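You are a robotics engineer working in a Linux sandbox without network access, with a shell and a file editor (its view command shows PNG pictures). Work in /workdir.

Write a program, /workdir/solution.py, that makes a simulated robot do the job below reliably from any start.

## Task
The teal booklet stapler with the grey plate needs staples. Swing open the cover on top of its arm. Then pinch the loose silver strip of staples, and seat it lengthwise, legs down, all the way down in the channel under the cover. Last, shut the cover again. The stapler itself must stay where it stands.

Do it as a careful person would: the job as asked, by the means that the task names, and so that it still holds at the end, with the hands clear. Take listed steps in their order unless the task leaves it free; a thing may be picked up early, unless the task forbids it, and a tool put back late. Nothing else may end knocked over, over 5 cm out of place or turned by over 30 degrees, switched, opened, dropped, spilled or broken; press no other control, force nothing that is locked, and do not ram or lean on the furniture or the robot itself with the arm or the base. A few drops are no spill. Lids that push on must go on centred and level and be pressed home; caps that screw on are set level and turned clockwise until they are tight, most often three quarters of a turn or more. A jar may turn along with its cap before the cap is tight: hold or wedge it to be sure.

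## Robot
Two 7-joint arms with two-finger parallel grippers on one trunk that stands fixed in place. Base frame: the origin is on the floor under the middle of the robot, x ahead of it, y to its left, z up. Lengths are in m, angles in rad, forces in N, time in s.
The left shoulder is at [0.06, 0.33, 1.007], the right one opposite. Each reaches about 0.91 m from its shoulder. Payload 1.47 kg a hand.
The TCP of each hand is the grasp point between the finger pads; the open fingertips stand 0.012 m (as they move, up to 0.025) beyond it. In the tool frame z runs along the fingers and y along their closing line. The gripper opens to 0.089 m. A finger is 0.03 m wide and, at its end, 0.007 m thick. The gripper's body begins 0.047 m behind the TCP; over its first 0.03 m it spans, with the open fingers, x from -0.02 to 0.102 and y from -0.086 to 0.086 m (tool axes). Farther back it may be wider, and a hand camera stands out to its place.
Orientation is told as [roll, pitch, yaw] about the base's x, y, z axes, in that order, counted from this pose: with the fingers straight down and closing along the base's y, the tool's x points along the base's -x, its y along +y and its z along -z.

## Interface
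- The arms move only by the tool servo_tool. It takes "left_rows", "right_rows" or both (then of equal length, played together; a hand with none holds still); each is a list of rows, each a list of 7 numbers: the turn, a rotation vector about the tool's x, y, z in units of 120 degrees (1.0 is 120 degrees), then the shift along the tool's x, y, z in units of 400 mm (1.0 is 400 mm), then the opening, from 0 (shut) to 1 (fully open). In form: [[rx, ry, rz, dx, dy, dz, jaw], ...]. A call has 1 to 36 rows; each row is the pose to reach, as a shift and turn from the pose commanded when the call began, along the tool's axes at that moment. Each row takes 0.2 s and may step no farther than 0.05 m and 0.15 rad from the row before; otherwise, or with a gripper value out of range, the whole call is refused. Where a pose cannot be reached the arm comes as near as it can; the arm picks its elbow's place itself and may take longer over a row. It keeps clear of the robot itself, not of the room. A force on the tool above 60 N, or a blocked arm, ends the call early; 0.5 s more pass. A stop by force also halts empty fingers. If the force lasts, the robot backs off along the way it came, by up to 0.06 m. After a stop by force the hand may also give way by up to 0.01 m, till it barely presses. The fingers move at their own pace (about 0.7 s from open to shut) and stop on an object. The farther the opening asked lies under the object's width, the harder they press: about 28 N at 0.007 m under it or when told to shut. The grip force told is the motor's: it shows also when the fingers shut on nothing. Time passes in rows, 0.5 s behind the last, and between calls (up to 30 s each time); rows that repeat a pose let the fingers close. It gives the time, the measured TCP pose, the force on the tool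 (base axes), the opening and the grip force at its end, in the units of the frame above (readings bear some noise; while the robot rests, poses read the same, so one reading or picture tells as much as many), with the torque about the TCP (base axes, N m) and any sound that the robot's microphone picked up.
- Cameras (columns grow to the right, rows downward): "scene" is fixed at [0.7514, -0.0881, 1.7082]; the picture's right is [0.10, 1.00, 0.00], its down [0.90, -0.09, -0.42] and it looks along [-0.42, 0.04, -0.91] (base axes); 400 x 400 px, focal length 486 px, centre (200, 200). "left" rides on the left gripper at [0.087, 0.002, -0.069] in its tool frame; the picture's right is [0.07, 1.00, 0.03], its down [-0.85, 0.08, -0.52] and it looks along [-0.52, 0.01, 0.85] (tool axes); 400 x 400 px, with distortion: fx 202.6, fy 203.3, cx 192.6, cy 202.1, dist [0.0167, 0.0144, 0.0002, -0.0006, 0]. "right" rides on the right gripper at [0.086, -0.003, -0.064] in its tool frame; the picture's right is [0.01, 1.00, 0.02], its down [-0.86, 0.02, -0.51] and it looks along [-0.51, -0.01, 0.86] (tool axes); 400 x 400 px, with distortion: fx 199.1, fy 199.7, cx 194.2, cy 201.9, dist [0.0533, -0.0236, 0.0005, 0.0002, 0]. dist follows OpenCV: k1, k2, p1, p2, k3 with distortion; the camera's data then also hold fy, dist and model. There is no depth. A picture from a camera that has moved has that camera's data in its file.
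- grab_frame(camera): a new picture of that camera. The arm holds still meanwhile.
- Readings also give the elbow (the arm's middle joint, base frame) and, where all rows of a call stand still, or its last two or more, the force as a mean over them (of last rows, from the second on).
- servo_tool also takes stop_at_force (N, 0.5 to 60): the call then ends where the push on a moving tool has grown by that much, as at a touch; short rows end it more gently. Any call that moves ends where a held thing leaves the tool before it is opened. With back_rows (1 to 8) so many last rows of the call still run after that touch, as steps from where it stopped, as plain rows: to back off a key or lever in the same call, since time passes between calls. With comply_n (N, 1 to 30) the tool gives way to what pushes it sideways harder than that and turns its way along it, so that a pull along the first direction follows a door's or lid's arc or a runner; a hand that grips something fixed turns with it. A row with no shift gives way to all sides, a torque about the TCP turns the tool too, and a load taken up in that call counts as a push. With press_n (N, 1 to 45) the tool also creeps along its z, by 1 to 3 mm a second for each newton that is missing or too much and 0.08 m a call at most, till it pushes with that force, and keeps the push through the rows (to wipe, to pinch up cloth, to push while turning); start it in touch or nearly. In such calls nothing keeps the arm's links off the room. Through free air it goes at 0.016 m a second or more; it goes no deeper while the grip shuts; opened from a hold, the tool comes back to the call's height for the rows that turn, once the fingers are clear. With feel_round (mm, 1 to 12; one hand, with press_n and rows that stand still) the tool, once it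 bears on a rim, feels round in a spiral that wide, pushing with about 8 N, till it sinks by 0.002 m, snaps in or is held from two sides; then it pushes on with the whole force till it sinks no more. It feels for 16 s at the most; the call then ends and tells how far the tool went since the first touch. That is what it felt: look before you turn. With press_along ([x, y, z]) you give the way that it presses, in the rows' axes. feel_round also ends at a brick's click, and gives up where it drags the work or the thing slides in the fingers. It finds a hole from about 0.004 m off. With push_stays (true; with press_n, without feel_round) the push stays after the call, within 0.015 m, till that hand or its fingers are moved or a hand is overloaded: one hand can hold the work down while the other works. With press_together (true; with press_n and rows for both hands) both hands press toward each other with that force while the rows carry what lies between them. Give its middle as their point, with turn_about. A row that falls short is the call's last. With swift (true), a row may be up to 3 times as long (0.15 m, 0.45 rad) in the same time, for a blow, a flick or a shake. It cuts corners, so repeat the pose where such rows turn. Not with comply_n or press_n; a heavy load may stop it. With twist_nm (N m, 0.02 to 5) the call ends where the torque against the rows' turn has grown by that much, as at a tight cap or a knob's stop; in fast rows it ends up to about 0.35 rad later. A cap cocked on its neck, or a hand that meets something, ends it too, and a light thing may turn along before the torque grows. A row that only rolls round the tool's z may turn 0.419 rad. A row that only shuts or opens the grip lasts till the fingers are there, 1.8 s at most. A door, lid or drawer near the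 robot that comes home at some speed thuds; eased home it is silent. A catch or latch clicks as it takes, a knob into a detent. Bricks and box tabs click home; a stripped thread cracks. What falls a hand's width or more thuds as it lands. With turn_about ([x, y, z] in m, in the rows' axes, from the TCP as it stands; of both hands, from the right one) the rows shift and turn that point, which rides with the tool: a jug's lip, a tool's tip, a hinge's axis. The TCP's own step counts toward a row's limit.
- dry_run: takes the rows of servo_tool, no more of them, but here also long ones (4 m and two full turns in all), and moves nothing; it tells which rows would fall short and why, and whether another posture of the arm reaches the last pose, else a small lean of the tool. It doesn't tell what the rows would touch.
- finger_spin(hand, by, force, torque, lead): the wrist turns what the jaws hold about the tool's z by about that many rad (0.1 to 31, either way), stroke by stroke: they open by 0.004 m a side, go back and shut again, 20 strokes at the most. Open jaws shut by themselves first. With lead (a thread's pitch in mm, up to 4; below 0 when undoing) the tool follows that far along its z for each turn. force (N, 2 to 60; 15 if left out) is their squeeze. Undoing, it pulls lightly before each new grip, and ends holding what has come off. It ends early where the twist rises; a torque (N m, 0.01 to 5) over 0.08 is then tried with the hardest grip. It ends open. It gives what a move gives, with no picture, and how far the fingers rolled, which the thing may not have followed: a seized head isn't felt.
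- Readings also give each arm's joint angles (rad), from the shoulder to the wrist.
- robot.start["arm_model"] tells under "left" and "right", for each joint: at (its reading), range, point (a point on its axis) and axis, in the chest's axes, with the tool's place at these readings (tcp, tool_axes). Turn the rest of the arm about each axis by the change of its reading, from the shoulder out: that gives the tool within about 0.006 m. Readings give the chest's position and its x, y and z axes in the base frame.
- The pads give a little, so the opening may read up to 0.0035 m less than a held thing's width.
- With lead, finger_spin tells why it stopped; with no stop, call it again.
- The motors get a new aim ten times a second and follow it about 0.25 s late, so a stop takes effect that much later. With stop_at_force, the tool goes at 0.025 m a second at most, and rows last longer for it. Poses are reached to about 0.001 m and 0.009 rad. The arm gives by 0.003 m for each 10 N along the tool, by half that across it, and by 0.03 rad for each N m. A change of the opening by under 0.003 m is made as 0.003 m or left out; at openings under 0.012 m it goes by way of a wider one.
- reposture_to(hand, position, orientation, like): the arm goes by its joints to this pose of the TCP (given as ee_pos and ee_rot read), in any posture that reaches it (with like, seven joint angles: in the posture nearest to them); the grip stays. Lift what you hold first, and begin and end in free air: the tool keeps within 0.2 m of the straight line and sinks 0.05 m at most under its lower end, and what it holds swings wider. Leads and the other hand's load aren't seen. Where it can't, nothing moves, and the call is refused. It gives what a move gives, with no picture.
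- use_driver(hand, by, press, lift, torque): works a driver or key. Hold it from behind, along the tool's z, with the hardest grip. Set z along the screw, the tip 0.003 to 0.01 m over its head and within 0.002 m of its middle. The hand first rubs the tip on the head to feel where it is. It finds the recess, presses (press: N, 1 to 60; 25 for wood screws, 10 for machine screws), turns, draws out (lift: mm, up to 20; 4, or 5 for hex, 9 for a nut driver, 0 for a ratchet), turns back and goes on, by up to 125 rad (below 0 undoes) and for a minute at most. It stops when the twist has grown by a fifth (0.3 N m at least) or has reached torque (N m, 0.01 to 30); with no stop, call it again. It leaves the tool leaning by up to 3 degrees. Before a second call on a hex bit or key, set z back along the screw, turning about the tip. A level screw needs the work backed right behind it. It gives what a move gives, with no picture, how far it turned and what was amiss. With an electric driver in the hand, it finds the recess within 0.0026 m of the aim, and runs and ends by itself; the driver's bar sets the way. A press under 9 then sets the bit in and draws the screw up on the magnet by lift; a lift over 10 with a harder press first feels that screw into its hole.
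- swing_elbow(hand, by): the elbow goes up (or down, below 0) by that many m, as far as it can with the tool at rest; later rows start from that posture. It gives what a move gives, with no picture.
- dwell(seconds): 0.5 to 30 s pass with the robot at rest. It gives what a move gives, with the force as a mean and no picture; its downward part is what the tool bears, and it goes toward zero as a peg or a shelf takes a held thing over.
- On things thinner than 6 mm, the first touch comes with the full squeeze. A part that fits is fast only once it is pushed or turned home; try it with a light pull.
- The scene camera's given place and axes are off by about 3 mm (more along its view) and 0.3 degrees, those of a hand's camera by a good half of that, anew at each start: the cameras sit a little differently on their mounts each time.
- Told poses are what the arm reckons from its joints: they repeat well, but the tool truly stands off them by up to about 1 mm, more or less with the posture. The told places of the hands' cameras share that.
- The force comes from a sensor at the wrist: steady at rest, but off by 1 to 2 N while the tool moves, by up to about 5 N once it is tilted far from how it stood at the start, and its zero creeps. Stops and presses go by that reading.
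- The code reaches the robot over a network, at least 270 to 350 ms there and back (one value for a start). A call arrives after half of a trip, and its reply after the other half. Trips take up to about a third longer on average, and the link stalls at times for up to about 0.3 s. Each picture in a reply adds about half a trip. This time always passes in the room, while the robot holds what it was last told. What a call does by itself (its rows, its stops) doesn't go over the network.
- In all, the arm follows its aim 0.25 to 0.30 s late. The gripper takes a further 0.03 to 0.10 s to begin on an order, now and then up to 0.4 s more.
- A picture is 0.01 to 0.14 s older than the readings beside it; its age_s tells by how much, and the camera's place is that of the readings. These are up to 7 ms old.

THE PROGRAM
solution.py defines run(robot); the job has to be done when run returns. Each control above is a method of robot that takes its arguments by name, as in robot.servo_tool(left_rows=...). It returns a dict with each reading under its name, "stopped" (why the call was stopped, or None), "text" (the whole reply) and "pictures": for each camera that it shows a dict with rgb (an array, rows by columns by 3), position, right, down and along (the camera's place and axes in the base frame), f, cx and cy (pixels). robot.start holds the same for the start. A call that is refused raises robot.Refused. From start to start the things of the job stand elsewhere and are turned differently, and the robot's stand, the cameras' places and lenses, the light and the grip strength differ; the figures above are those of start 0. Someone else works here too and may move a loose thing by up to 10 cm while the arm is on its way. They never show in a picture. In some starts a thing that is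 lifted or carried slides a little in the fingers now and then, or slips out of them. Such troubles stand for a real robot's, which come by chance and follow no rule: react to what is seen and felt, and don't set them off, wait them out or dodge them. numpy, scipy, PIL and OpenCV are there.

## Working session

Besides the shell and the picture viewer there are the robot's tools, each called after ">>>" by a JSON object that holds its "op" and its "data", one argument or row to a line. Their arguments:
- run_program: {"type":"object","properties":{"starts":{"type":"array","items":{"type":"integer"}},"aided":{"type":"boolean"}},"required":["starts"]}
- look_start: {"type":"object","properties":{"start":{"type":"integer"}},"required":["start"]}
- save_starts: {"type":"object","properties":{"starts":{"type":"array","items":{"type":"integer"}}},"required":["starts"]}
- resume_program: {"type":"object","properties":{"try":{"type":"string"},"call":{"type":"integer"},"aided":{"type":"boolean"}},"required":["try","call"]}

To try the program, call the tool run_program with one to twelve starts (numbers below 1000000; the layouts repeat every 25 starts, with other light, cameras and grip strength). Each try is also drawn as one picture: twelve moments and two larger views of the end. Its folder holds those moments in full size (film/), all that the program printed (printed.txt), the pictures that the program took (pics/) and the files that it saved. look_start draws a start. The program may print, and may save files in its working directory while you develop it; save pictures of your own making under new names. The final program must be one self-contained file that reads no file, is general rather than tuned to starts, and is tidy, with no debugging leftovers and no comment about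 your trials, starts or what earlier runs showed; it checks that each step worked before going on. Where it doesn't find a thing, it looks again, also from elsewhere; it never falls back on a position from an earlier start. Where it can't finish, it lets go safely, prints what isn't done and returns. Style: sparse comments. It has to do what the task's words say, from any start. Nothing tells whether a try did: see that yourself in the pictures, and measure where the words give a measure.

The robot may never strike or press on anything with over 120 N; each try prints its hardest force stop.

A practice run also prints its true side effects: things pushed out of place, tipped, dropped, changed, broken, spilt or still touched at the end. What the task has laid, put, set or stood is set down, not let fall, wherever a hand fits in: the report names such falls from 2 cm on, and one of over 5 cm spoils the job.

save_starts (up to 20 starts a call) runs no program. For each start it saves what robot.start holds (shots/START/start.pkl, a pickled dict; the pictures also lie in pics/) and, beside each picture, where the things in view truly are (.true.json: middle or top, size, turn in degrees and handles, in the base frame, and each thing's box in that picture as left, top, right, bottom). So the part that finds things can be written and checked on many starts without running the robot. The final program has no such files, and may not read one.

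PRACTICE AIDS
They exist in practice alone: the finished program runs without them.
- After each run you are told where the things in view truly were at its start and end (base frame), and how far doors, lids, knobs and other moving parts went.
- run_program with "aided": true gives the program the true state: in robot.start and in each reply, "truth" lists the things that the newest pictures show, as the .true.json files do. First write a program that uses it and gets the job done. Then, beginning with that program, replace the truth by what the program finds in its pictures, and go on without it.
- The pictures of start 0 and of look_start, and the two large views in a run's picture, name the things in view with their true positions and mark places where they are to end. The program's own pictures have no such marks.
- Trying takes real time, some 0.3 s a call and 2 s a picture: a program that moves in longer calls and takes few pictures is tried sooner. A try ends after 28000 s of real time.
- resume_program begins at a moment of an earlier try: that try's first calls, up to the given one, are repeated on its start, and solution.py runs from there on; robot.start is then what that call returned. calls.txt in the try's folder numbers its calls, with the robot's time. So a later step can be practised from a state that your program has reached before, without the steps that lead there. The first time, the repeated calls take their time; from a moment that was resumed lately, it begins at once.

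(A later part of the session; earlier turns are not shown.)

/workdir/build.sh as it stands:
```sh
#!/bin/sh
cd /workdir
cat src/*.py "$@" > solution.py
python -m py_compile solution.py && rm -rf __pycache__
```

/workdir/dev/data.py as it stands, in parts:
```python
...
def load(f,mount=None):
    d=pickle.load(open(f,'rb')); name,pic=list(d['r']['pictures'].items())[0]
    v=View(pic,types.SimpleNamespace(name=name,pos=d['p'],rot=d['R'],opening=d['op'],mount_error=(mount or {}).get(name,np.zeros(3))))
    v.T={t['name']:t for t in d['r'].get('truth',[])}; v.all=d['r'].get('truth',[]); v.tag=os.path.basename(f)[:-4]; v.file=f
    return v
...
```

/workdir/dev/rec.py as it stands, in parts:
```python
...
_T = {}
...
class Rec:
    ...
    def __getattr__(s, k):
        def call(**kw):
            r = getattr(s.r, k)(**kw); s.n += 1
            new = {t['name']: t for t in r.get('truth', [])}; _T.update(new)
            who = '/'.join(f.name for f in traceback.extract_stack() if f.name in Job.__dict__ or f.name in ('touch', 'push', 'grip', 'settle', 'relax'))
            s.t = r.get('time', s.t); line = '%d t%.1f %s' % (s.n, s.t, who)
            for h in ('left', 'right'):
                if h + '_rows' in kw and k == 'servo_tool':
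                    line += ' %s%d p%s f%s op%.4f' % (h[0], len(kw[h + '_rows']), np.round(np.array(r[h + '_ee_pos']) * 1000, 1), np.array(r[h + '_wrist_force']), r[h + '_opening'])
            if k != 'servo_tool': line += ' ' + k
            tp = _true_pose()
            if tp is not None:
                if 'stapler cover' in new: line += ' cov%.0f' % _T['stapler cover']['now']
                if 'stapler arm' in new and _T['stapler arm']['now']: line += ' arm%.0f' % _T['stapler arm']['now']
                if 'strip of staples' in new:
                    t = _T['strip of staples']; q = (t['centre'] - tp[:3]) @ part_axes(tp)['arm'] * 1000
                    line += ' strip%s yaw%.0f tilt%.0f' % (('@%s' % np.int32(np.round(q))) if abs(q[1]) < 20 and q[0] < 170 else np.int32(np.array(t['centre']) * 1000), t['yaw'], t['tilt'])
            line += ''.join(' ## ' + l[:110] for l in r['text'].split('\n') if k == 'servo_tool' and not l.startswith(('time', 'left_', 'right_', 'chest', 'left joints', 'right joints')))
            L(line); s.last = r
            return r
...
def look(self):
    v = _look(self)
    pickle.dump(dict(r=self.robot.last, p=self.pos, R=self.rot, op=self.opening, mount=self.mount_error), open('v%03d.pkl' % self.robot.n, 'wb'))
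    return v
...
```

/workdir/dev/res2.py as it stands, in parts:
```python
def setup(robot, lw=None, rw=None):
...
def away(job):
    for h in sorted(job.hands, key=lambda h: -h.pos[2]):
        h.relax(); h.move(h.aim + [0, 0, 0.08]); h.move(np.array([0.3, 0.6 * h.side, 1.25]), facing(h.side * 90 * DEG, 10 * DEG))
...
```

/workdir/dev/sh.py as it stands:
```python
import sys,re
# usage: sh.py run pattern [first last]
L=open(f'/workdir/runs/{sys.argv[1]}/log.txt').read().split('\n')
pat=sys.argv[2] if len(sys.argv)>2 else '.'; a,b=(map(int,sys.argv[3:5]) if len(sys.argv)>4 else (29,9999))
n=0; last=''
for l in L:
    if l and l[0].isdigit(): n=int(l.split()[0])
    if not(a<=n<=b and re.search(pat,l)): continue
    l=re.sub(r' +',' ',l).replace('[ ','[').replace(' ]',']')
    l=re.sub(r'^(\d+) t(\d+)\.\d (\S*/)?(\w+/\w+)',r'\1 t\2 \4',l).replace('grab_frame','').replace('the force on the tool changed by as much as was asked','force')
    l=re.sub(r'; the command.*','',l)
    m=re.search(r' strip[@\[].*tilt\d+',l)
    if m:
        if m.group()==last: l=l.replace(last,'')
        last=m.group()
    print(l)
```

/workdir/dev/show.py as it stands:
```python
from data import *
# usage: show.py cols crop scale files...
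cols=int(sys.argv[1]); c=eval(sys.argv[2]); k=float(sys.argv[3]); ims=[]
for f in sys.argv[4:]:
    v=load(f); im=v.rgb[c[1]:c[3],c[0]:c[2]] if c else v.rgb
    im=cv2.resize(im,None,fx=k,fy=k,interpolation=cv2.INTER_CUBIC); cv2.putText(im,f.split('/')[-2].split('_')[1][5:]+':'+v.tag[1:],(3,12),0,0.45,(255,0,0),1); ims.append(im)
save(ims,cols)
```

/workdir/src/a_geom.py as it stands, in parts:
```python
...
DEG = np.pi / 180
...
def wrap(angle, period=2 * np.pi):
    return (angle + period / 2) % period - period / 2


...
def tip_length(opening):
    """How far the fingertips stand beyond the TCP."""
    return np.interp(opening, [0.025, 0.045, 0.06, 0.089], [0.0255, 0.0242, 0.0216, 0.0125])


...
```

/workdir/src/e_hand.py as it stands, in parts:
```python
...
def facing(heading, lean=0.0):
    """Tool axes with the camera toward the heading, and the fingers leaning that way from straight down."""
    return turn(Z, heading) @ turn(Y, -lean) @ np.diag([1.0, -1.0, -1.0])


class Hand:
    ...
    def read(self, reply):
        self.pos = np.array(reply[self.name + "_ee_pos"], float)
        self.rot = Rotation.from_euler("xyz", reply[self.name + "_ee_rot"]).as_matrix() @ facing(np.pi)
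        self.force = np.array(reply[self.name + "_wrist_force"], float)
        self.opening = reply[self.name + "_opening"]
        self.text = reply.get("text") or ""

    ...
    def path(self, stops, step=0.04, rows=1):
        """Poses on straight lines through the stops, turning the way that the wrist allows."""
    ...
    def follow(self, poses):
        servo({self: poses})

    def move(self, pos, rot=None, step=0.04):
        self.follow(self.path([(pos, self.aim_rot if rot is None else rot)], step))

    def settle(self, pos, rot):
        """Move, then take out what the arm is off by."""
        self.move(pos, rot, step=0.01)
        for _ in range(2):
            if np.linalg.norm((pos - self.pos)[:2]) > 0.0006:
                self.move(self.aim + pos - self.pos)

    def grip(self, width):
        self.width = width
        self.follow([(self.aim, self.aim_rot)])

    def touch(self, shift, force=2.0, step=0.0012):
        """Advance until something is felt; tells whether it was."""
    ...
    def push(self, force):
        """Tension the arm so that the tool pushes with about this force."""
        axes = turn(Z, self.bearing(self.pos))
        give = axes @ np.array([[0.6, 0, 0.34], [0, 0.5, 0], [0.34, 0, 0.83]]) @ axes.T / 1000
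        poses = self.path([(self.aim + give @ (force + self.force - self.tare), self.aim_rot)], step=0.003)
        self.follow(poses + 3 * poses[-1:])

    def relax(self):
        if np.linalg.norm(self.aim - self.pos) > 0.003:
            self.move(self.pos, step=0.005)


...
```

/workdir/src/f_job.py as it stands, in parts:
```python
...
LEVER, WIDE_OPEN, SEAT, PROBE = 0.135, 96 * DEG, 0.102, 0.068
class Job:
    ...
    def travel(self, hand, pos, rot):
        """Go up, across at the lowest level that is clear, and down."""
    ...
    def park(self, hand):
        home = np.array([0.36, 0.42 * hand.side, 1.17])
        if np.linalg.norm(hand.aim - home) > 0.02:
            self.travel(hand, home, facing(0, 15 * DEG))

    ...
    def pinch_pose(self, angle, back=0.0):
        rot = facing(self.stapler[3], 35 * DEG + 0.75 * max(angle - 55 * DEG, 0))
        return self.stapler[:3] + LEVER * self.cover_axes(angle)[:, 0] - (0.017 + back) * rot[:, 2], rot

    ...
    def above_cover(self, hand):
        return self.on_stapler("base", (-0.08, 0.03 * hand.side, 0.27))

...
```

>>> {"op": "run_program", "data": {
  "starts": [7],
  "aided": true
}}

```text
start 7: the program ran to its end; ended at 1 s after 3 calls; force stops 0; side effects: none; picture: runs/086_start7/film.png
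truly, at the start (base frame, m): stapler cover middle [0.58, -0.116, 0.854], turned to -0.0 degrees (shut 0.0, open 100.0); strip of staples middle [0.805, -0.081, 0.793], turned 126.0 degrees; stapler magazine top [0.589, -0.115, 0.838], turned 93.0 degrees; stapler arm middle [0.589, -0.115, 0.837], turned to -0.0 degrees (shut 0.0, open 11.0)
truly, at the end (base frame, m): stapler cover middle [0.58, -0.116, 0.854], turned to -0.0 degrees (shut 0.0, open 100.0); strip of staples middle [0.805, -0.081, 0.793], turned 126.0 degrees; stapler magazine top [0.589, -0.115, 0.838], turned 93.0 degrees; stapler arm middle [0.589, -0.115, 0.837], turned to -0.0 degrees (shut 0.0, open 11.0)
truly, parts that move: stapler cover turns from 0 (shut) to 100 (open) degrees: -0 at the start, -0 to -0 on the way, -0 at the end; stapler arm turns from 0 (shut) to 11 (open) degrees: -0 at the start, -0 to -0 on the way, -0 at the end
'centre': [0.589, -0.115, 0.837], 'handles': [[0.624, -0.113, 0.868]], 'moves': 'turns', 'axis': [-0.06, 1.0, 0.0], 'pivot': [0.516, -0.119, 0.825], 'now': -0.0, 'shut_open': [0.0, 11.0]}]}
{'stopped': None, 'text': 'left hand would fall short: row 11 (row 11: the arm is stretched; short by 0.016 m and 0.035 rad; no clear posture reaches the last pose from here; it does with the tool turned by [-0.052, -0.262, 0.0] rad about the base axes)', 'left hand would fall short': 'row 11 (row 11: the arm is stretched; short by 0.016 m and 0.035 rad; no clear posture reaches the last pose from here; it does with the tool turned by [-0.052, -0.262, 0.0] rad about the base axes)', 'truth': [{'name': 'stapler cover', 'centre': [0.58, -0.116, 0.854], 'handles': [[0.655, -0.112, 0.868]], 'moves': 'turns', 'axis': [0.06, -1.0, 0.0], 'pivot': [0.503, -0.12, 0.838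], 'now': -0.0, 'shut_open': [0.0, 100.0]}, {'name': 'strip of staples', 'centre': [0.805, -0.081, 0.793], 'size': [0.052, 0.013, 0.006], 'yaw': 126.0, 'tilt': 0, 'foot_top_z': [0.79, 0.796]}, {'name': 'stapler magazine', 'top': [0.589, -0.115, 0.838], 'size': [0.018, 0.09], 'yaw': 93.0}, {'name': 'stapler arm', 'centre': [0.589, -0.115, 0.837], 'handles': [[0.624, -0.113, 0.868]], 'moves': 'turns', 'axis': [-0.06, 1.0, 0.0], 'pivot': [0.516, -0.119, 0.825], 'now': -0.0, 'shut_open': [0.0, 11.0]}]}
{'stopped': None, 'text': 'left hand would fall short: row 12, 13, 14, 15, 16, 17, 18, 19, 20, 21, 22, 23, 24, 25, 26, 27, 28 (row 12: the arm is stretched; short by 0.02 m and 0.07 rad; no clear posture reaches the last pose from here)', 'left hand would fall short': 'row 12, 13, 14, 15, 16, 17, 18, 19, 20, 21, 22, 23, 24, 25, 26, 27, 28 (row 12: the arm is stretched; short by 0.02 m and 0.07 rad; no clear posture reaches the last pose from here)', 'truth': [{'name': 'stapler cover', 'centre': [0.58, -0.116, 0.854], 'handles': [[0.655, -0.112, 0.868]], 'moves': 'turns', 'axis': [0.06, -1.0, 0.0], 'pivot': [0.503, -0.12, 0.838], 'now': -0.0, 'shut_open': [0.0, 100.0]}, {'name': 'strip of staples', 'centre': [0.805, -0.081, 0.793], 'size': [0.052, 0.013, 0.006], 'yaw': 126.0, 'tilt': 0, 'foot_top_z': [0.79, 0.796]}, {'name': 'stapler magazine', 'top': [0.589, -0.115, 0.838], 'size': [0.018, 0.09], 'yaw': 93.0}, {'name': 'stapler arm', 'centre': [0.589, -0.115, 0.837], 'handles': [[0.624, -0.113, 0.868]], 'moves': 'turns', 'axis': [-0.06, 1.0, 0.0], 'pivot': [0.516, -0.119, 0.825], 'now': -0.0, 'shut_open': [0.0, 11.0]}]}
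```

```bash
cd /workdir; head -c 300 runs/086_start7/printed.txt; echo; python - <<'E'
import pickle,glob,numpy as np
d=pickle.load(open(sorted(glob.glob('runs/070_start7/v*.pkl'))[-1],'rb'))['r']; print(list(d), d['text'][:300])
E
cat > /tmp/p.py <<'E'
import re
s=open('/workdir/dev/rec.py').read()
s=s.replace("""np.array(r[h + '_wrist_force']), r[h + '_opening'])
""","""np.array(r[h + '_wrist_force']), r[h + '_opening'])
                    line += ' q' + ','.join('%.0f' % a for a in np.degrees(r[h + '_joint angles']))
""").replace("l[:110]","l[:200]").replace("if k == 'servo_tool' and not l.startswith","if (k == 'servo_tool' or 'short' in l) and not l.startswith")
open('/workdir/dev/rec.py','w').write(s)
s=open('/workdir/dev/sh.py').read()
s=s.replace("    m=re.search(r' strip","    if 'Q' not in os.environ: l=re.sub(r' q[-\\d,]+','',l)\n    m=re.search(r' strip").replace("import sys,re","import sys,re,os")
open('/workdir/dev/sh.py','w').write(s)
E
python /tmp/p.py
```

```text
{'stopped': None, 'text': 'every row is in reach', 'every row is in reach': '', 'truth': [{'name': 'stapler cover', 'centre': [0.58, -0.116, 0.854], 'handles': [[0.655, -0.112, 0.868]], 'moves': 'turns', 'axis': [0.06, -1.0, 0.0], 'pivot': [0.503, -0.12, 0.838], 'now': -0.0, 'shut_open': [0.0, 100.0
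['stopped', 'text', 'taken', 'truth', 'pictures'] taken
```

View /workdir/dev/layouts.png

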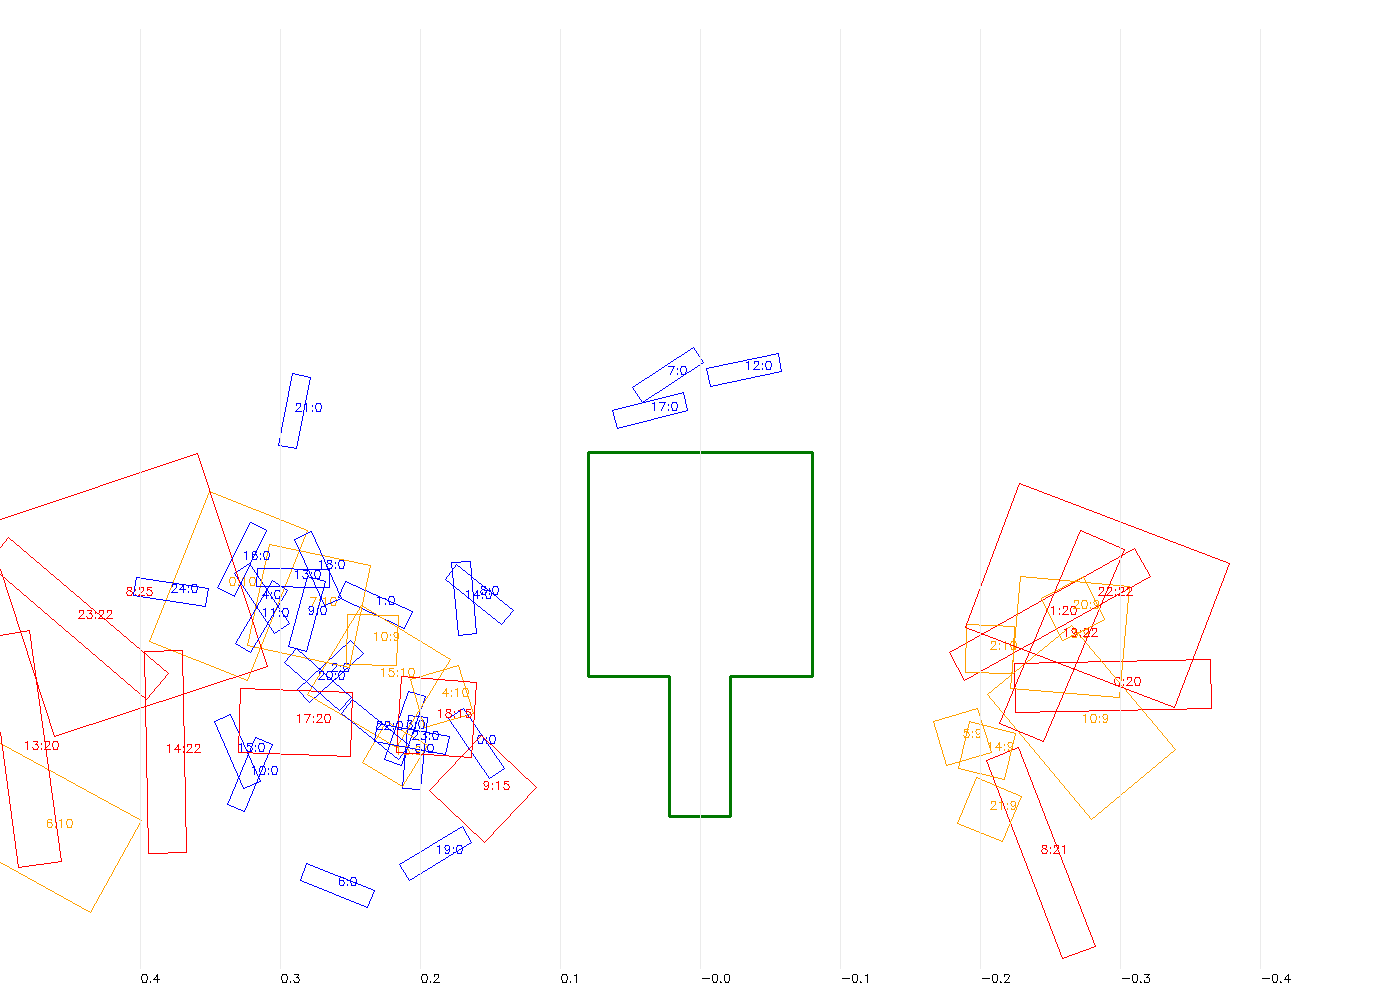

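```bash
cd /workdir; cat > dev/x14.py <<'E'
def corner(rot, width): return rot @ [-0.015, 0, tip_length(width)]
def run(robot):
    robot, job = setup(robot); H = job.left
    def strip():
        t = _T['strip of staples']; print(t); return np.array([*t['centre'][:2], t['foot_top_z'][0]])
    foot = strip(); heading = wrap(_T['strip of staples']['yaw'] * DEG + np.pi / 2 + 0.4, np.pi) - 0.4
    for k in range(3):
        rot = facing(heading, 65 * DEG); H.width = 0.066
        job.travel(H, foot + 0.03 * Z - corner(rot, 0.052), rot); H.look()
        H.settle(foot + 0.009 * Z - corner(rot, 0.052), rot)
        H.touch(-0.02 * Z, step=0.001); H.move(H.aim + 0.002 * Z); H.grip(0.047)
        H.move(H.aim + 0.03 * Z, step=0.01)
        rot = facing(heading, -10 * DEG); H.move(foot + 0.025 * Z - corner(rot, 0.052), rot)
        H.touch(-0.03 * Z); H.grip(0.07); H.move(H.aim + 0.03 * Z); H.look(); foot = strip()
        rot = facing(heading, 40 * DEG); H.move(foot + 0.03 * Z - corner(rot, 0.052), rot); H.look()
    rot = facing(heading, 65 * DEG); H.move(foot + 0.03 * Z - corner(rot, 0.052), rot); H.look()
    away(job)
E
./build.sh dev/rec.py dev/res2.py dev/x14.py
```

```text
(no output)
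```

>>> {"op": "resume_program", "data": {
  "try": "057_start3",
  "call": 51,
  "aided": true
}}

```text
start 3: the program ran to its end; ended at 197 s after 55 calls; force stops 0; side effects: none; picture: runs/087_start3/film.png
truly, at the start (base frame, m): stapler cover middle [0.502, 0.011, 0.869], turned to -0.0 degrees (shut 0.0, open 100.0); strip of staples middle [0.465, 0.22, 0.808], turned 164.0 degrees; stapler magazine top [0.511, 0.012, 0.852], turned 93.0 degrees; stapler arm middle [0.511, 0.012, 0.851], turned to -0.0 degrees (shut 0.0, open 11.0); tumbler middle [0.555, -0.251, 0.851], turned 178.0 degrees
truly, at the end (base frame, m): stapler cover middle [0.401, 0.006, 0.927], turned to 96.7 degrees (shut 0.0, open 100.0); strip of staples middle [0.463, 0.21, 0.811], turned 164.0 degrees; stapler magazine top [0.513, 0.012, 0.852], turned 93.0 degrees
truly, parts that move: stapler cover turns from 0 (shut) to 100 (open) degrees: -0 at the start, -0 to 96.7 on the way, 96.7 at the end; stapler arm turns from 0 (shut) to 11 (open) degrees: -0 at the start, -0 to -0 on the way, -0 at the end
{'name': 'strip of staples', 'centre': [0.465, 0.22, 0.808], 'size': [0.052, 0.013, 0.006], 'yaw': 164.0, 'tilt': 0, 'foot_top_z': [0.805, 0.811]}
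{'name': 'strip of staples', 'centre': [0.464, 0.217, 0.811], 'size': [0.052, 0.013, 0.006], 'yaw': 164.0, 'tilt': 90, 'foot_top_z': [0.805, 0.817]}
{'name': 'strip of staples', 'centre': [0.463, 0.213, 0.808], 'size': [0.052, 0.013, 0.006], 'yaw': 164.0, 'tilt': 180, 'foot_top_z': [0.805, 0.811]}
{'name': 'strip of staples', 'centre': [0.463, 0.21, 0.811], 'size': [0.052, 0.013, 0.006], 'yaw': 164.0, 'tilt': 90, 'foot_top_z': [0.805, 0.817]}
```

```bash
cd /workdir/dev; python show.py 3 "(120,215,280,305)" 2.6 $(ls ../runs/087_start3/v*.pkl | tail -9)
```

```text
(no output)
```

View /workdir/dev/m.png

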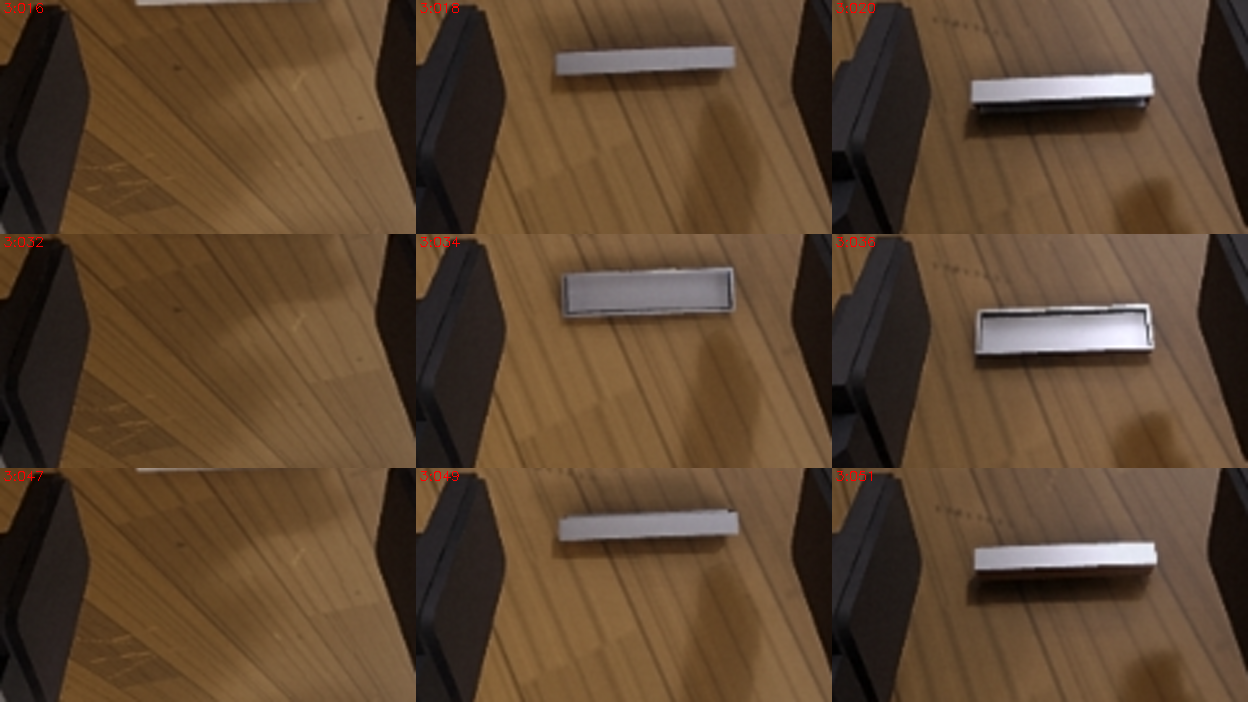

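```bash
cd /workdir; cat > dev/forces.py <<'E'
import sys,re,glob,numpy as np
for d in sorted(sum([glob.glob(f'/workdir/runs/{a}_*') for a in sys.argv[1:]],[]),key=lambda s:int(s.split('start')[-1])):
    op=[];cl=[];c0=None
    for l in open(d+'/log.txt'):
        m=re.search(r' [lr]\d+ p\[[^\]]*\] f\[([^\]]*)\] op(\S+)',l); c=re.search(r'cov(\S+)',l)
        if c and c0 is None: c0=c[1]
        if not m: continue
        f=np.linalg.norm(list(map(float,m[1].split()))); s='%.0f%s'%(f,'!' if 'click' in l else '')
        if re.search('open_cover/push',l) and float(m[2])>0.02: op.append(s)
        if re.search('shut_cover/push',l): cl.append(s)
    print(d.split('/')[-1],'cov',c0,'open',*op[-5:],'| shut',*cl[-3:])
E
python dev/forces.py 070 057 059 058
```

```text
070_start0 cov 16 open 6 2 7 3 | shut 17 19 20!
057_start2 cov 17 open 5 3 4 5 | shut 24 24! 17
057_start3 cov -0 open 3 6 2 8 | shut 7 10! 2
058_start3 cov 97 open | shut
070_start4 cov -0 open 3 9 11 6 | shut 13 15 14!
070_start5 cov -0 open 11 12 15 15 7 | shut 13 16 16!
070_start6 cov -0 open 5 5 3 6 | shut 3 6 7!
070_start7 cov -0 open 3 8 7 7 | shut
070_start8 cov 11 open 2 6 3 7 | shut 23 25 26!
070_start9 cov -0 open 15 18 18 22 14 | shut 16 19 19!
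059_start11 cov -0 open 3 6 4 5 | shut 6 6!
070_start12 cov 11 open 5 2 6 | shut 35 38 38!
070_start17 cov -0 open 6 6 5 6 | shut 8 8 11!
070_start19 cov 14 open 4 4 2 5 | shut
070_start20 cov -0 open 6 5 5 7 | shut 3 4!
070_start21 cov 8 open 2 3 5 5 | shut 27 30 30!
059_start28 cov -0 open 7 7 4 6 | shut 5 5 7!
```

```bash
cd /workdir; cat > dev/x15.py <<'E'
def run(robot):
    global LEVER
    robot, job = setup(robot); W = job.right
    job.park(job.left); LEVER = 0.146
    pos, rot = job.pinch_pose(job.stapler[4], back=0.05); W.width = 0.046
    W.follow(W.path([(job.above_cover(W), rot), (pos, rot)]))
    W.move(*job.pinch_pose(job.stapler[4]), step=0.012); W.tare = W.force; W.look()
    W.grip(0.02); g = robot.last['right_gripper_force']; out = []
    W.move(*job.pinch_pose(0), step=0.006)
    for f in range(8, 56, 4):
        W.push(-f * Z); c = np.array(_T['stapler cover']['handles'][0])
        out.append('%.0f(%.1f)' % (W.force[2], 1000 * (W.pos - c)[2]))
        if len(out) == 1: z0 = (W.pos - c)[2]
        if z0 - (W.pos - c)[2] > 0.008: break
    print('grip', g, *out); W.relax(); W.move(*job.pinch_pose(0), step=0.006); W.grip(0.05); away(job)
E
./build.sh dev/rec.py dev/res2.py dev/x15.py
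```

```text
(no output)
```

>>> {"op": "run_program", "data": {
  "starts": [3,17,28,9],
  "aided": true
}}

```text
start 3: the program ran to its end; ended at 50 s after 22 calls; force stops 0; side effects: none; picture: runs/088_start3/film.png
truly, at the start (base frame, m): stapler cover middle [0.502, 0.011, 0.869], turned to -0.0 degrees (shut 0.0, open 100.0); strip of staples middle [0.465, 0.22, 0.808], turned 164.0 degrees; stapler magazine top [0.511, 0.012, 0.852], turned 93.0 degrees; stapler arm middle [0.511, 0.012, 0.851], turned to -0.0 degrees (shut 0.0, open 11.0); tumbler middle [0.555, -0.251, 0.851], turned 178.0 degrees
truly, at the end (base frame, m): stapler cover middle [0.505, 0.012, 0.872], turned to 2.5 degrees (shut 0.0, open 100.0); strip of staples middle [0.465, 0.22, 0.808], turned 164.0 degrees; stapler magazine top [0.516, 0.013, 0.852], turned 93.0 degrees
truly, parts that move: stapler cover turns from 0 (shut) to 100 (open) degrees: -0 at the start, -0 to 4.9 on the way, 2.5 at the end; stapler arm turns from 0 (shut) to 11 (open) degrees: -0 at the start, -0 to 4.3 on the way, -0 at the end; tag punch lever turns from 0 (shut) to 22 (open) degrees: -0 at the start, -0 to -0 on the way, -0 at the end; embosser lever turns from 0 (shut) to 20 (open) degrees: -0 at the start, -0 to -0 on the way, -0 at the end
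grip 27.8 7(11.2) 11(11.1) 14(11.1) 16(10.9) 18(10.8) 21(9.7) 21(2.3)

start 17: the program ran to its end; ended at 49 s after 21 calls; force stops 0; side effects: none; picture: runs/088_start17/film.png
truly, at the start (base frame, m): stapler cover middle [0.572, -0.078, 0.856], turned to -0.0 degrees (shut 0.0, open 100.0); strip of staples middle [0.774, -0.047, 0.795], turned 103.0 degrees; stapler magazine top [0.582, -0.079, 0.84], turned 89.0 degrees; cream cleanser flip lid middle [0.556, 0.211, 1.003], turned to -0.0 degrees (shut 0.0, open 150.0); cream cleanser middle [0.556, 0.211, 0.895], turned -93.0 degrees; stapler arm middle [0.582, -0.079, 0.839], turned to -0.0 degrees (shut 0.0, open 11.0)
truly, at the end (base frame, m): stapler cover middle [0.575, -0.079, 0.864], turned to 5.9 degrees (shut 0.0, open 100.0); strip of staples middle [0.774, -0.047, 0.795], turned 103.0 degrees; stapler magazine top [0.587, -0.079, 0.84], turned 89.0 degrees
truly, parts that move: stapler cover turns from 0 (shut) to 100 (open) degrees: -0 at the start, -0 to 6.4 on the way, 5.9 at the end; cream cleanser flip lid turns from 0 (shut) to 150 (open) degrees: -0 at the start, -0 to -0 on the way, -0 at the end; stapler arm turns from 0 (shut) to 11 (open) degrees: -0 at the start, -0 to 3 on the way, -0 at the end; tag punch lever turns from 0 (shut) to 22 (open) degrees: -0 at the start, -0 to -0 on the way, -0 at the end; embosser lever turns from 0 (shut) to 20 (open) degrees: -0 at the start, -0 to -0 on the way, -0 at the end
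grip 21.2 7(10.3) 10(10.2) 13(10.4) 14(9.6) 16(8.2) 16(-2.2)

start 28: the program ran to its end; ended at 63 s after 27 calls; force stops 0; side effects: none; picture: runs/088_start28/film.png
truly, at the start (base frame, m): stapler cover middle [0.502, 0.011, 0.869], turned to -0.0 degrees (shut 0.0, open 100.0); strip of staples middle [0.465, 0.22, 0.808], turned 164.0 degrees; stapler magazine top [0.511, 0.012, 0.852], turned 93.0 degrees; stapler arm middle [0.511, 0.012, 0.851], turned to -0.0 degrees (shut 0.0, open 11.0)
truly, at the end (base frame, m): stapler cover middle [0.501, 0.011, 0.869], turned to -0.0 degrees (shut 0.0, open 100.0); strip of staples middle [0.465, 0.22, 0.808], turned 164.0 degrees; stapler magazine top [0.511, 0.011, 0.852], turned 93.0 degrees
truly, parts that move: stapler cover turns from 0 (shut) to 100 (open) degrees: -0 at the start, -0 to 0.1 on the way, -0 at the end; stapler arm turns from 0 (shut) to 11 (open) degrees: -0 at the start, -0 to 11 on the way, -0 at the end; tag punch lever turns from 0 (shut) to 22 (open) degrees: -0 at the start, -0 to -0 on the way, -0 at the end; embosser lever turns from 0 (shut) to 20 (open) degrees: -0 at the start, -0 to -0 on the way, -0 at the end
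grip 28.5 8(11.0) 5(10.5) 11(10.4) 16(9.7) 17(10.0) 20(9.4) 21(8.9) 26(8.4) 30(9.1) 38(7.9) 46(7.6) 50(7.2)

start 9: the program crashed; ended at 42 s after 19 calls; force stops 0; side effects: stapler cover is still touched; picture: runs/088_start9/film.png
truly, at the start (base frame, m): stapler cover middle [0.575, 0.037, 0.868], turned to -0.0 degrees (shut 0.0, open 100.0); strip of staples middle [0.664, 0.309, 0.807], turned -22.0 degrees; stapler magazine top [0.585, 0.035, 0.851], turned 83.0 degrees; bottle of hardener middle [0.525, 0.199, 0.883], turned -50.0 degrees; stapler arm middle [0.585, 0.035, 0.851], turned to -0.0 degrees (shut 0.0, open 11.0)
truly, at the end (base frame, m): stapler cover middle [0.579, 0.039, 0.862], turned to -0.0 degrees (shut 0.0, open 100.0); strip of staples middle [0.664, 0.309, 0.807], turned -22.0 degrees; stapler magazine top [0.588, 0.038, 0.845], turned 83.0 degrees; stapler arm middle [0.588, 0.038, 0.844], turned to 5.0 degrees (shut 0.0, open 11.0); booklet stapler middle [0.618, 0.034, 0.835], turned 83.0 degrees; bottle of hardener middle [0.525, 0.199, 0.883], turned -50.0 degrees; pencil middle [0.858, 0.134, 0.807], turned -15.0 degrees; pencil middle [0.863, 0.212, 0.807], turned 5.0 degrees; pencil middle [0.841, 0.251, 0.807], turned -1.0 degrees; tag punch middle [0.871, -0.131, 0.829], turned -119.0 degrees; tag punch lever middle [0.904, -0.149, 0.865], turned to -0.0 degrees (shut 0.0, open 22.0); treat pouch middle [0.776, 0.339, 0.809]; embosser lever middle [0.816, -0.295, 0.9], turned to -0.0 degrees (shut 0.0, open 20.0); seal embosser middle [0.797, -0.312, 0.829], turned -49.0 degrees; gift tag middle [0.963, -0.22, 0.804], turned -48.0 degrees; folded booklet middle [1.034, -0.103, 0.806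], turned -98.0 degrees
truly, parts that move: stapler cover turns from 0 (shut) to 100 (open) degrees: -0 at the start, -0 to -0 on the way, -0 at the end; stapler arm turns from 0 (shut) to 11 (open) degrees: -0 at the start, -0 to 11 on the way, 5 at the end; tag punch lever turns from 0 (shut) to 22 (open) degrees: -0 at the start, -0 to -0 on the way, -0 at the end; embosser lever turns from 0 (shut) to 20 (open) degrees: -0 at the start, -0 to -0 on the way, -0 at the end
Traceback (most recent call last):
  File "solution.py", line 1089, in run
    W.push(-f * Z); c = np.array(_T['stapler cover']['handles'][0])
    ~~~~~~^^^^^^^^
  File "solution.py", line 603, in push
    self.follow(poses + 3 * poses[-1:])
    ~~~~~~~~~~~^^^^^^^^^^^^^^^^^^^^^^^^
  File "solution.py", line 570, in follow
    servo({self: poses})
    ~~~~~^^^^^^^^^^^^^^^
  File "solution.py", line 621, in servo
    raise Setback(trouble)
<run_path>.Setback: stopped in row 6 (right hand): the arm was blocked; the commanded pose is now the measured one
```

```bash
cd /workdir; grep -o '^[0-9]* t[0-9.]* .* q[-0-9,]*' runs/087_start3/log.txt | sed 's/ f\[.*\] op[0-9.]*//; s/  */ /g' | sed -n '1,14p;40,50p'; echo; grep -o '^[0-9]* t[0-9.]* .* q[-0-9,]*' runs/088_start9/log.txt | sed 's/  */ /g' | sed -n '1,4p;15,20p'
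```

```text
3 t100.6 travel l31 p[469.9 234.9 858.6] q-9,25,-6,118,54,88,-150
5 t102.5 settle l3 p[470. 235.2 837.6] q-9,28,-5,117,54,86,-152
6 t103.5 settle l1 p[468.3 233.4 837.5] q-9,28,-5,118,54,86,-152
7 t104.5 settle l1 p[469.2 234.6 838. ] q-9,28,-5,118,54,86,-152
8 t108.0 touch l21 p[469.8 234.1 827.3] q-9,30,-5,117,54,85,-153
9 t109.0 l1 p[469.8 234.1 829.3] q-9,29,-5,117,54,86,-152
10 t111.0 grip l1 p[469.8 234.1 829.4] q-9,29,-5,117,54,86,-152
11 t113.4 l4 p[469.5 233.8 859.2] q-9,25,-5,118,53,88,-150
12 t117.5 l12 p[460.7 202.2 849.5] q17,2,5,136,-15,44,-74
13 t121.7 touch l26 p[461. 202.8 831.9] q17,4,5,137,-16,41,-72
14 t123.0 grip l1 p[461.1 202.8 831.9] q17,4,5,137,-16,41,-72
15 t124.0 l1 p[460. 202.9 861.5] q17,0,5,136,-14,46,-74
17 t126.9 l8 p[466. 220.8 862.7] q3,9,-5,128,43,65,-136
19 t129.6 travel l6 p[468.9 231.7 858.5] q-8,25,-6,118,54,87,-150
52 t185.1 r3 p[ 359.4 -420. 1249.3] q27,-40,-23,103,-17,98,3
53 t188.8 r14 p[ 299. -600.8 1250.5] q2,-23,-29,89,-21,106,58
54 t190.0 l2 p[467.6 223.9 938.3] q-7,15,-6,119,53,92,-142
55 t197.2 l32 p[ 300.5 598.8 1251.8] q-34,-19,-6,90,-10,102,48

3 t7.5 park/travel l30 p[ 359.7 419.8 1169.5] f[ 0.3 0.3 -0.3] op0.0888 q2,-42,-13,122,-6,84,-8
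4 t15.7 r36 p[602.3 34. 933.2] f[ 1.1 0.4 -1.3] op0.0465 q21,25,21,100,-53,43,82
5 t17.7 r5 p[630.6 30.4 892. ] f[ 1.3 0.2 -1.3] op0.0465 q22,32,19,96,-56,40,83
7 t19.3 grip r1 p[630.7 30. 892.4] f[-1.5 -1.2 1.9] op0.0321 q22,32,19,96,-56,40,83
18 t39.7 push r6 p[634.7 29.1 862.8] f[ 2.4 -1.1 36.6] op0.0321 q25,34,14,98,-64,35,92
19 t42.2 push r6 p[634.9 31.1 875.5] f[-5.6 -2.2 15.5] op0.0321 q26,32,13,98,-65,35,93
```

```bash
cd /workdir; grep -o '## .*' runs/087_start3/log.txt | sort | uniq -c | sort -rn | head -3; grep -h -o '## .*' runs/070_start*/log.txt | sed 's/row [0-9]*/row N/g; s/(left hand)//; s/(right hand)//' | sort | uniq -c | sort -rn | head; for s in 4 6 19; do python dev/sh.py 070_start$s 'lift_strip [lr]|held thing|near' | cut -c1-190 | head -12; done
```

```text
      2 ## stopped in row 17 (left hand): the force on the tool changed by as much as was asked; the commanded pose now lies on the row's line, as far along as the tool got
      2 ## stopped in row 13 (left hand): the force on the tool changed by as much as was asked; the commanded pose now lies on the row's line, as far along as the tool got
      1 ## stopped in row 20 (left hand): the force on the tool changed by as much as was asked; the commanded pose now lies on the row's line, as far along as the tool got
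     30 ## stopped in row N : the force on the tool changed by as much as was asked; the commanded pose now l
     22 ## stopped in row N : the force on the tool changed by as much as was asked; the commanded pose now li
     11 ## stopped in row N : the force on the tool changed by as much as was asked; the commanded pose now 
      9 ## heard: click
      2 ## stopped in row N : the held thing left the tool; the commanded pose is now the measured one
      1 ## right hand out of reach, approached as far as the arm can: row N (row N: joint 6 at its end (1 is at the shoul
      1 ## right hand out of reach, approached as far as the arm can: row N (row N: joint 5 at its end (1 is at the shoul
      1 ## heard: thud, click
      1 ## heard: thud ## stopped in row N : the held thing left the tool; the commanded pose is now the measured one
      1 ## heard: thud
 near r0.03 0.95 [656. 189. 809.1] 32
 near r0.02 0.97 [656. 189. 809.1] 32
58 t112 seat_strip/lift_strip l1 p[656.3 188.7 835.8] f[-0.6 0.5 -0.1] op0.0320 cov97 strip[656 190 812] yaw-148 tilt0
60 t115 seat_strip/lift_strip l3 p[656.1 189. 855.5] f[-0.2 0.4 -0.1] op0.0128 cov97 strip[656 189 832] yaw-148 tilt0
61 t118 lay_in/travel l17 p[636.5 89.7 964.6] f[-0.4 0.3 -0.3] op0.0085 cov97 strip[642 130 812] yaw-155 tilt0 ## heard: thud ## stopped in row 8 (left hand): the held thing left the tool
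 near r0.03 0.07 [639.5 114.7 809.1] 12
 near r0.13 0.92 [641.5 129.7 809.1] 24
 near r0.02 0.96 [641.5 129.7 809.1] 24
72 t155 seat_strip/lift_strip l1 p[641.8 130. 836.1] f[-0.5 0.5 -0.3] op0.0320 cov97
74 t159 seat_strip/lift_strip l3 p[641.5 130.5 854.6] f[-0.6 0.4 -0.3] op0.0128 cov97 strip[641 131 831] yaw-156 tilt0
 near r0.03 0.90 [502. 111. 793.6] 48
 near r0.02 0.09 [502. 125. 793.6] 32
 near r0.03 -0.05 [480. 126. 793.6] 56
 near r0.13 0.89 [575. 120. 793.6] 52
 near r0.02 0.73 [577. 121. 793.6] 52
67 t153 seat_strip/lift_strip r1 p[577.3 120.6 818.6] f[0.4 -0.9 0.2] op0.0317 cov94 strip[576 119 794] yaw-128 tilt0
69 t157 seat_strip/lift_strip r3 p[576.8 120.1 838.3] f[0.2 -0.5 -0.7] op0.0130 cov94 strip[576 119 814] yaw-128 tilt0
70 t159 lay_in/travel r15 p[570.1 -32.6 908.1] f[0. -0.4 -0.3] op0.0065 cov94 strip[580 -24 794] yaw156 tilt0 ## stopped in row 9 (right hand): the held thing left the tool
 near r0.03 0.88 [580.1 -22.6 793.6] 156
 near r0.02 0.83 [582.1 -24.6 793.6] 156
80 t197 seat_strip/lift_strip l1 p[582.3 -24.9 818.6] f[0.1 -0.3 0.4] op0.0317 cov94
82 t201 seat_strip/lift_strip l3 p[582.1 -25.1 838.1] f[0.1 -0.2 0.3] op0.0130 cov94 strip[580 -24 814] yaw156 tilt0
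 near r0.03 0.03 [860. -57. 797.9] 168
 near r0.13 0.15 [849. 61. 797.9] 176
 near r0.03 0.89 [534. 78. 797.9] 104
 near r0.02 0.88 [534. 78. 797.9] 104
64 t159 seat_strip/lift_strip l1 p[534.3 77.5 825.6] f[-0.1 -0.2 0.4] op0.0316 cov97 strip[535 78 802] yaw105 tilt0
66 t162 seat_strip/lift_strip l3 p[534.3 77.4 845.8] f[-0.4 -0.1 0.2] op0.0127 cov97 strip[535 78 822] yaw104 tilt0
67 t165 lay_in/travel l14 p[601.5 -117.3 913.7] f[0.3 0. 0.5] op0.0065 cov97 strip[591 -87 808] yaw137 tilt13 ## stopped in row 13 (left hand): the held thing left the tool
 near r0.03 0.14 [597.5 -88.3 797.9] 144
 near r0.13 0.80 [590.5 -84.3 797.9] 140
 near r0.02 0.64 [590.5 -87.3 797.9] 136
 near r0.03 0.72 [589.5 -86.3 797.9] 136
 near r0.02 0.65 [589.5 -86.3 797.9] 136
```

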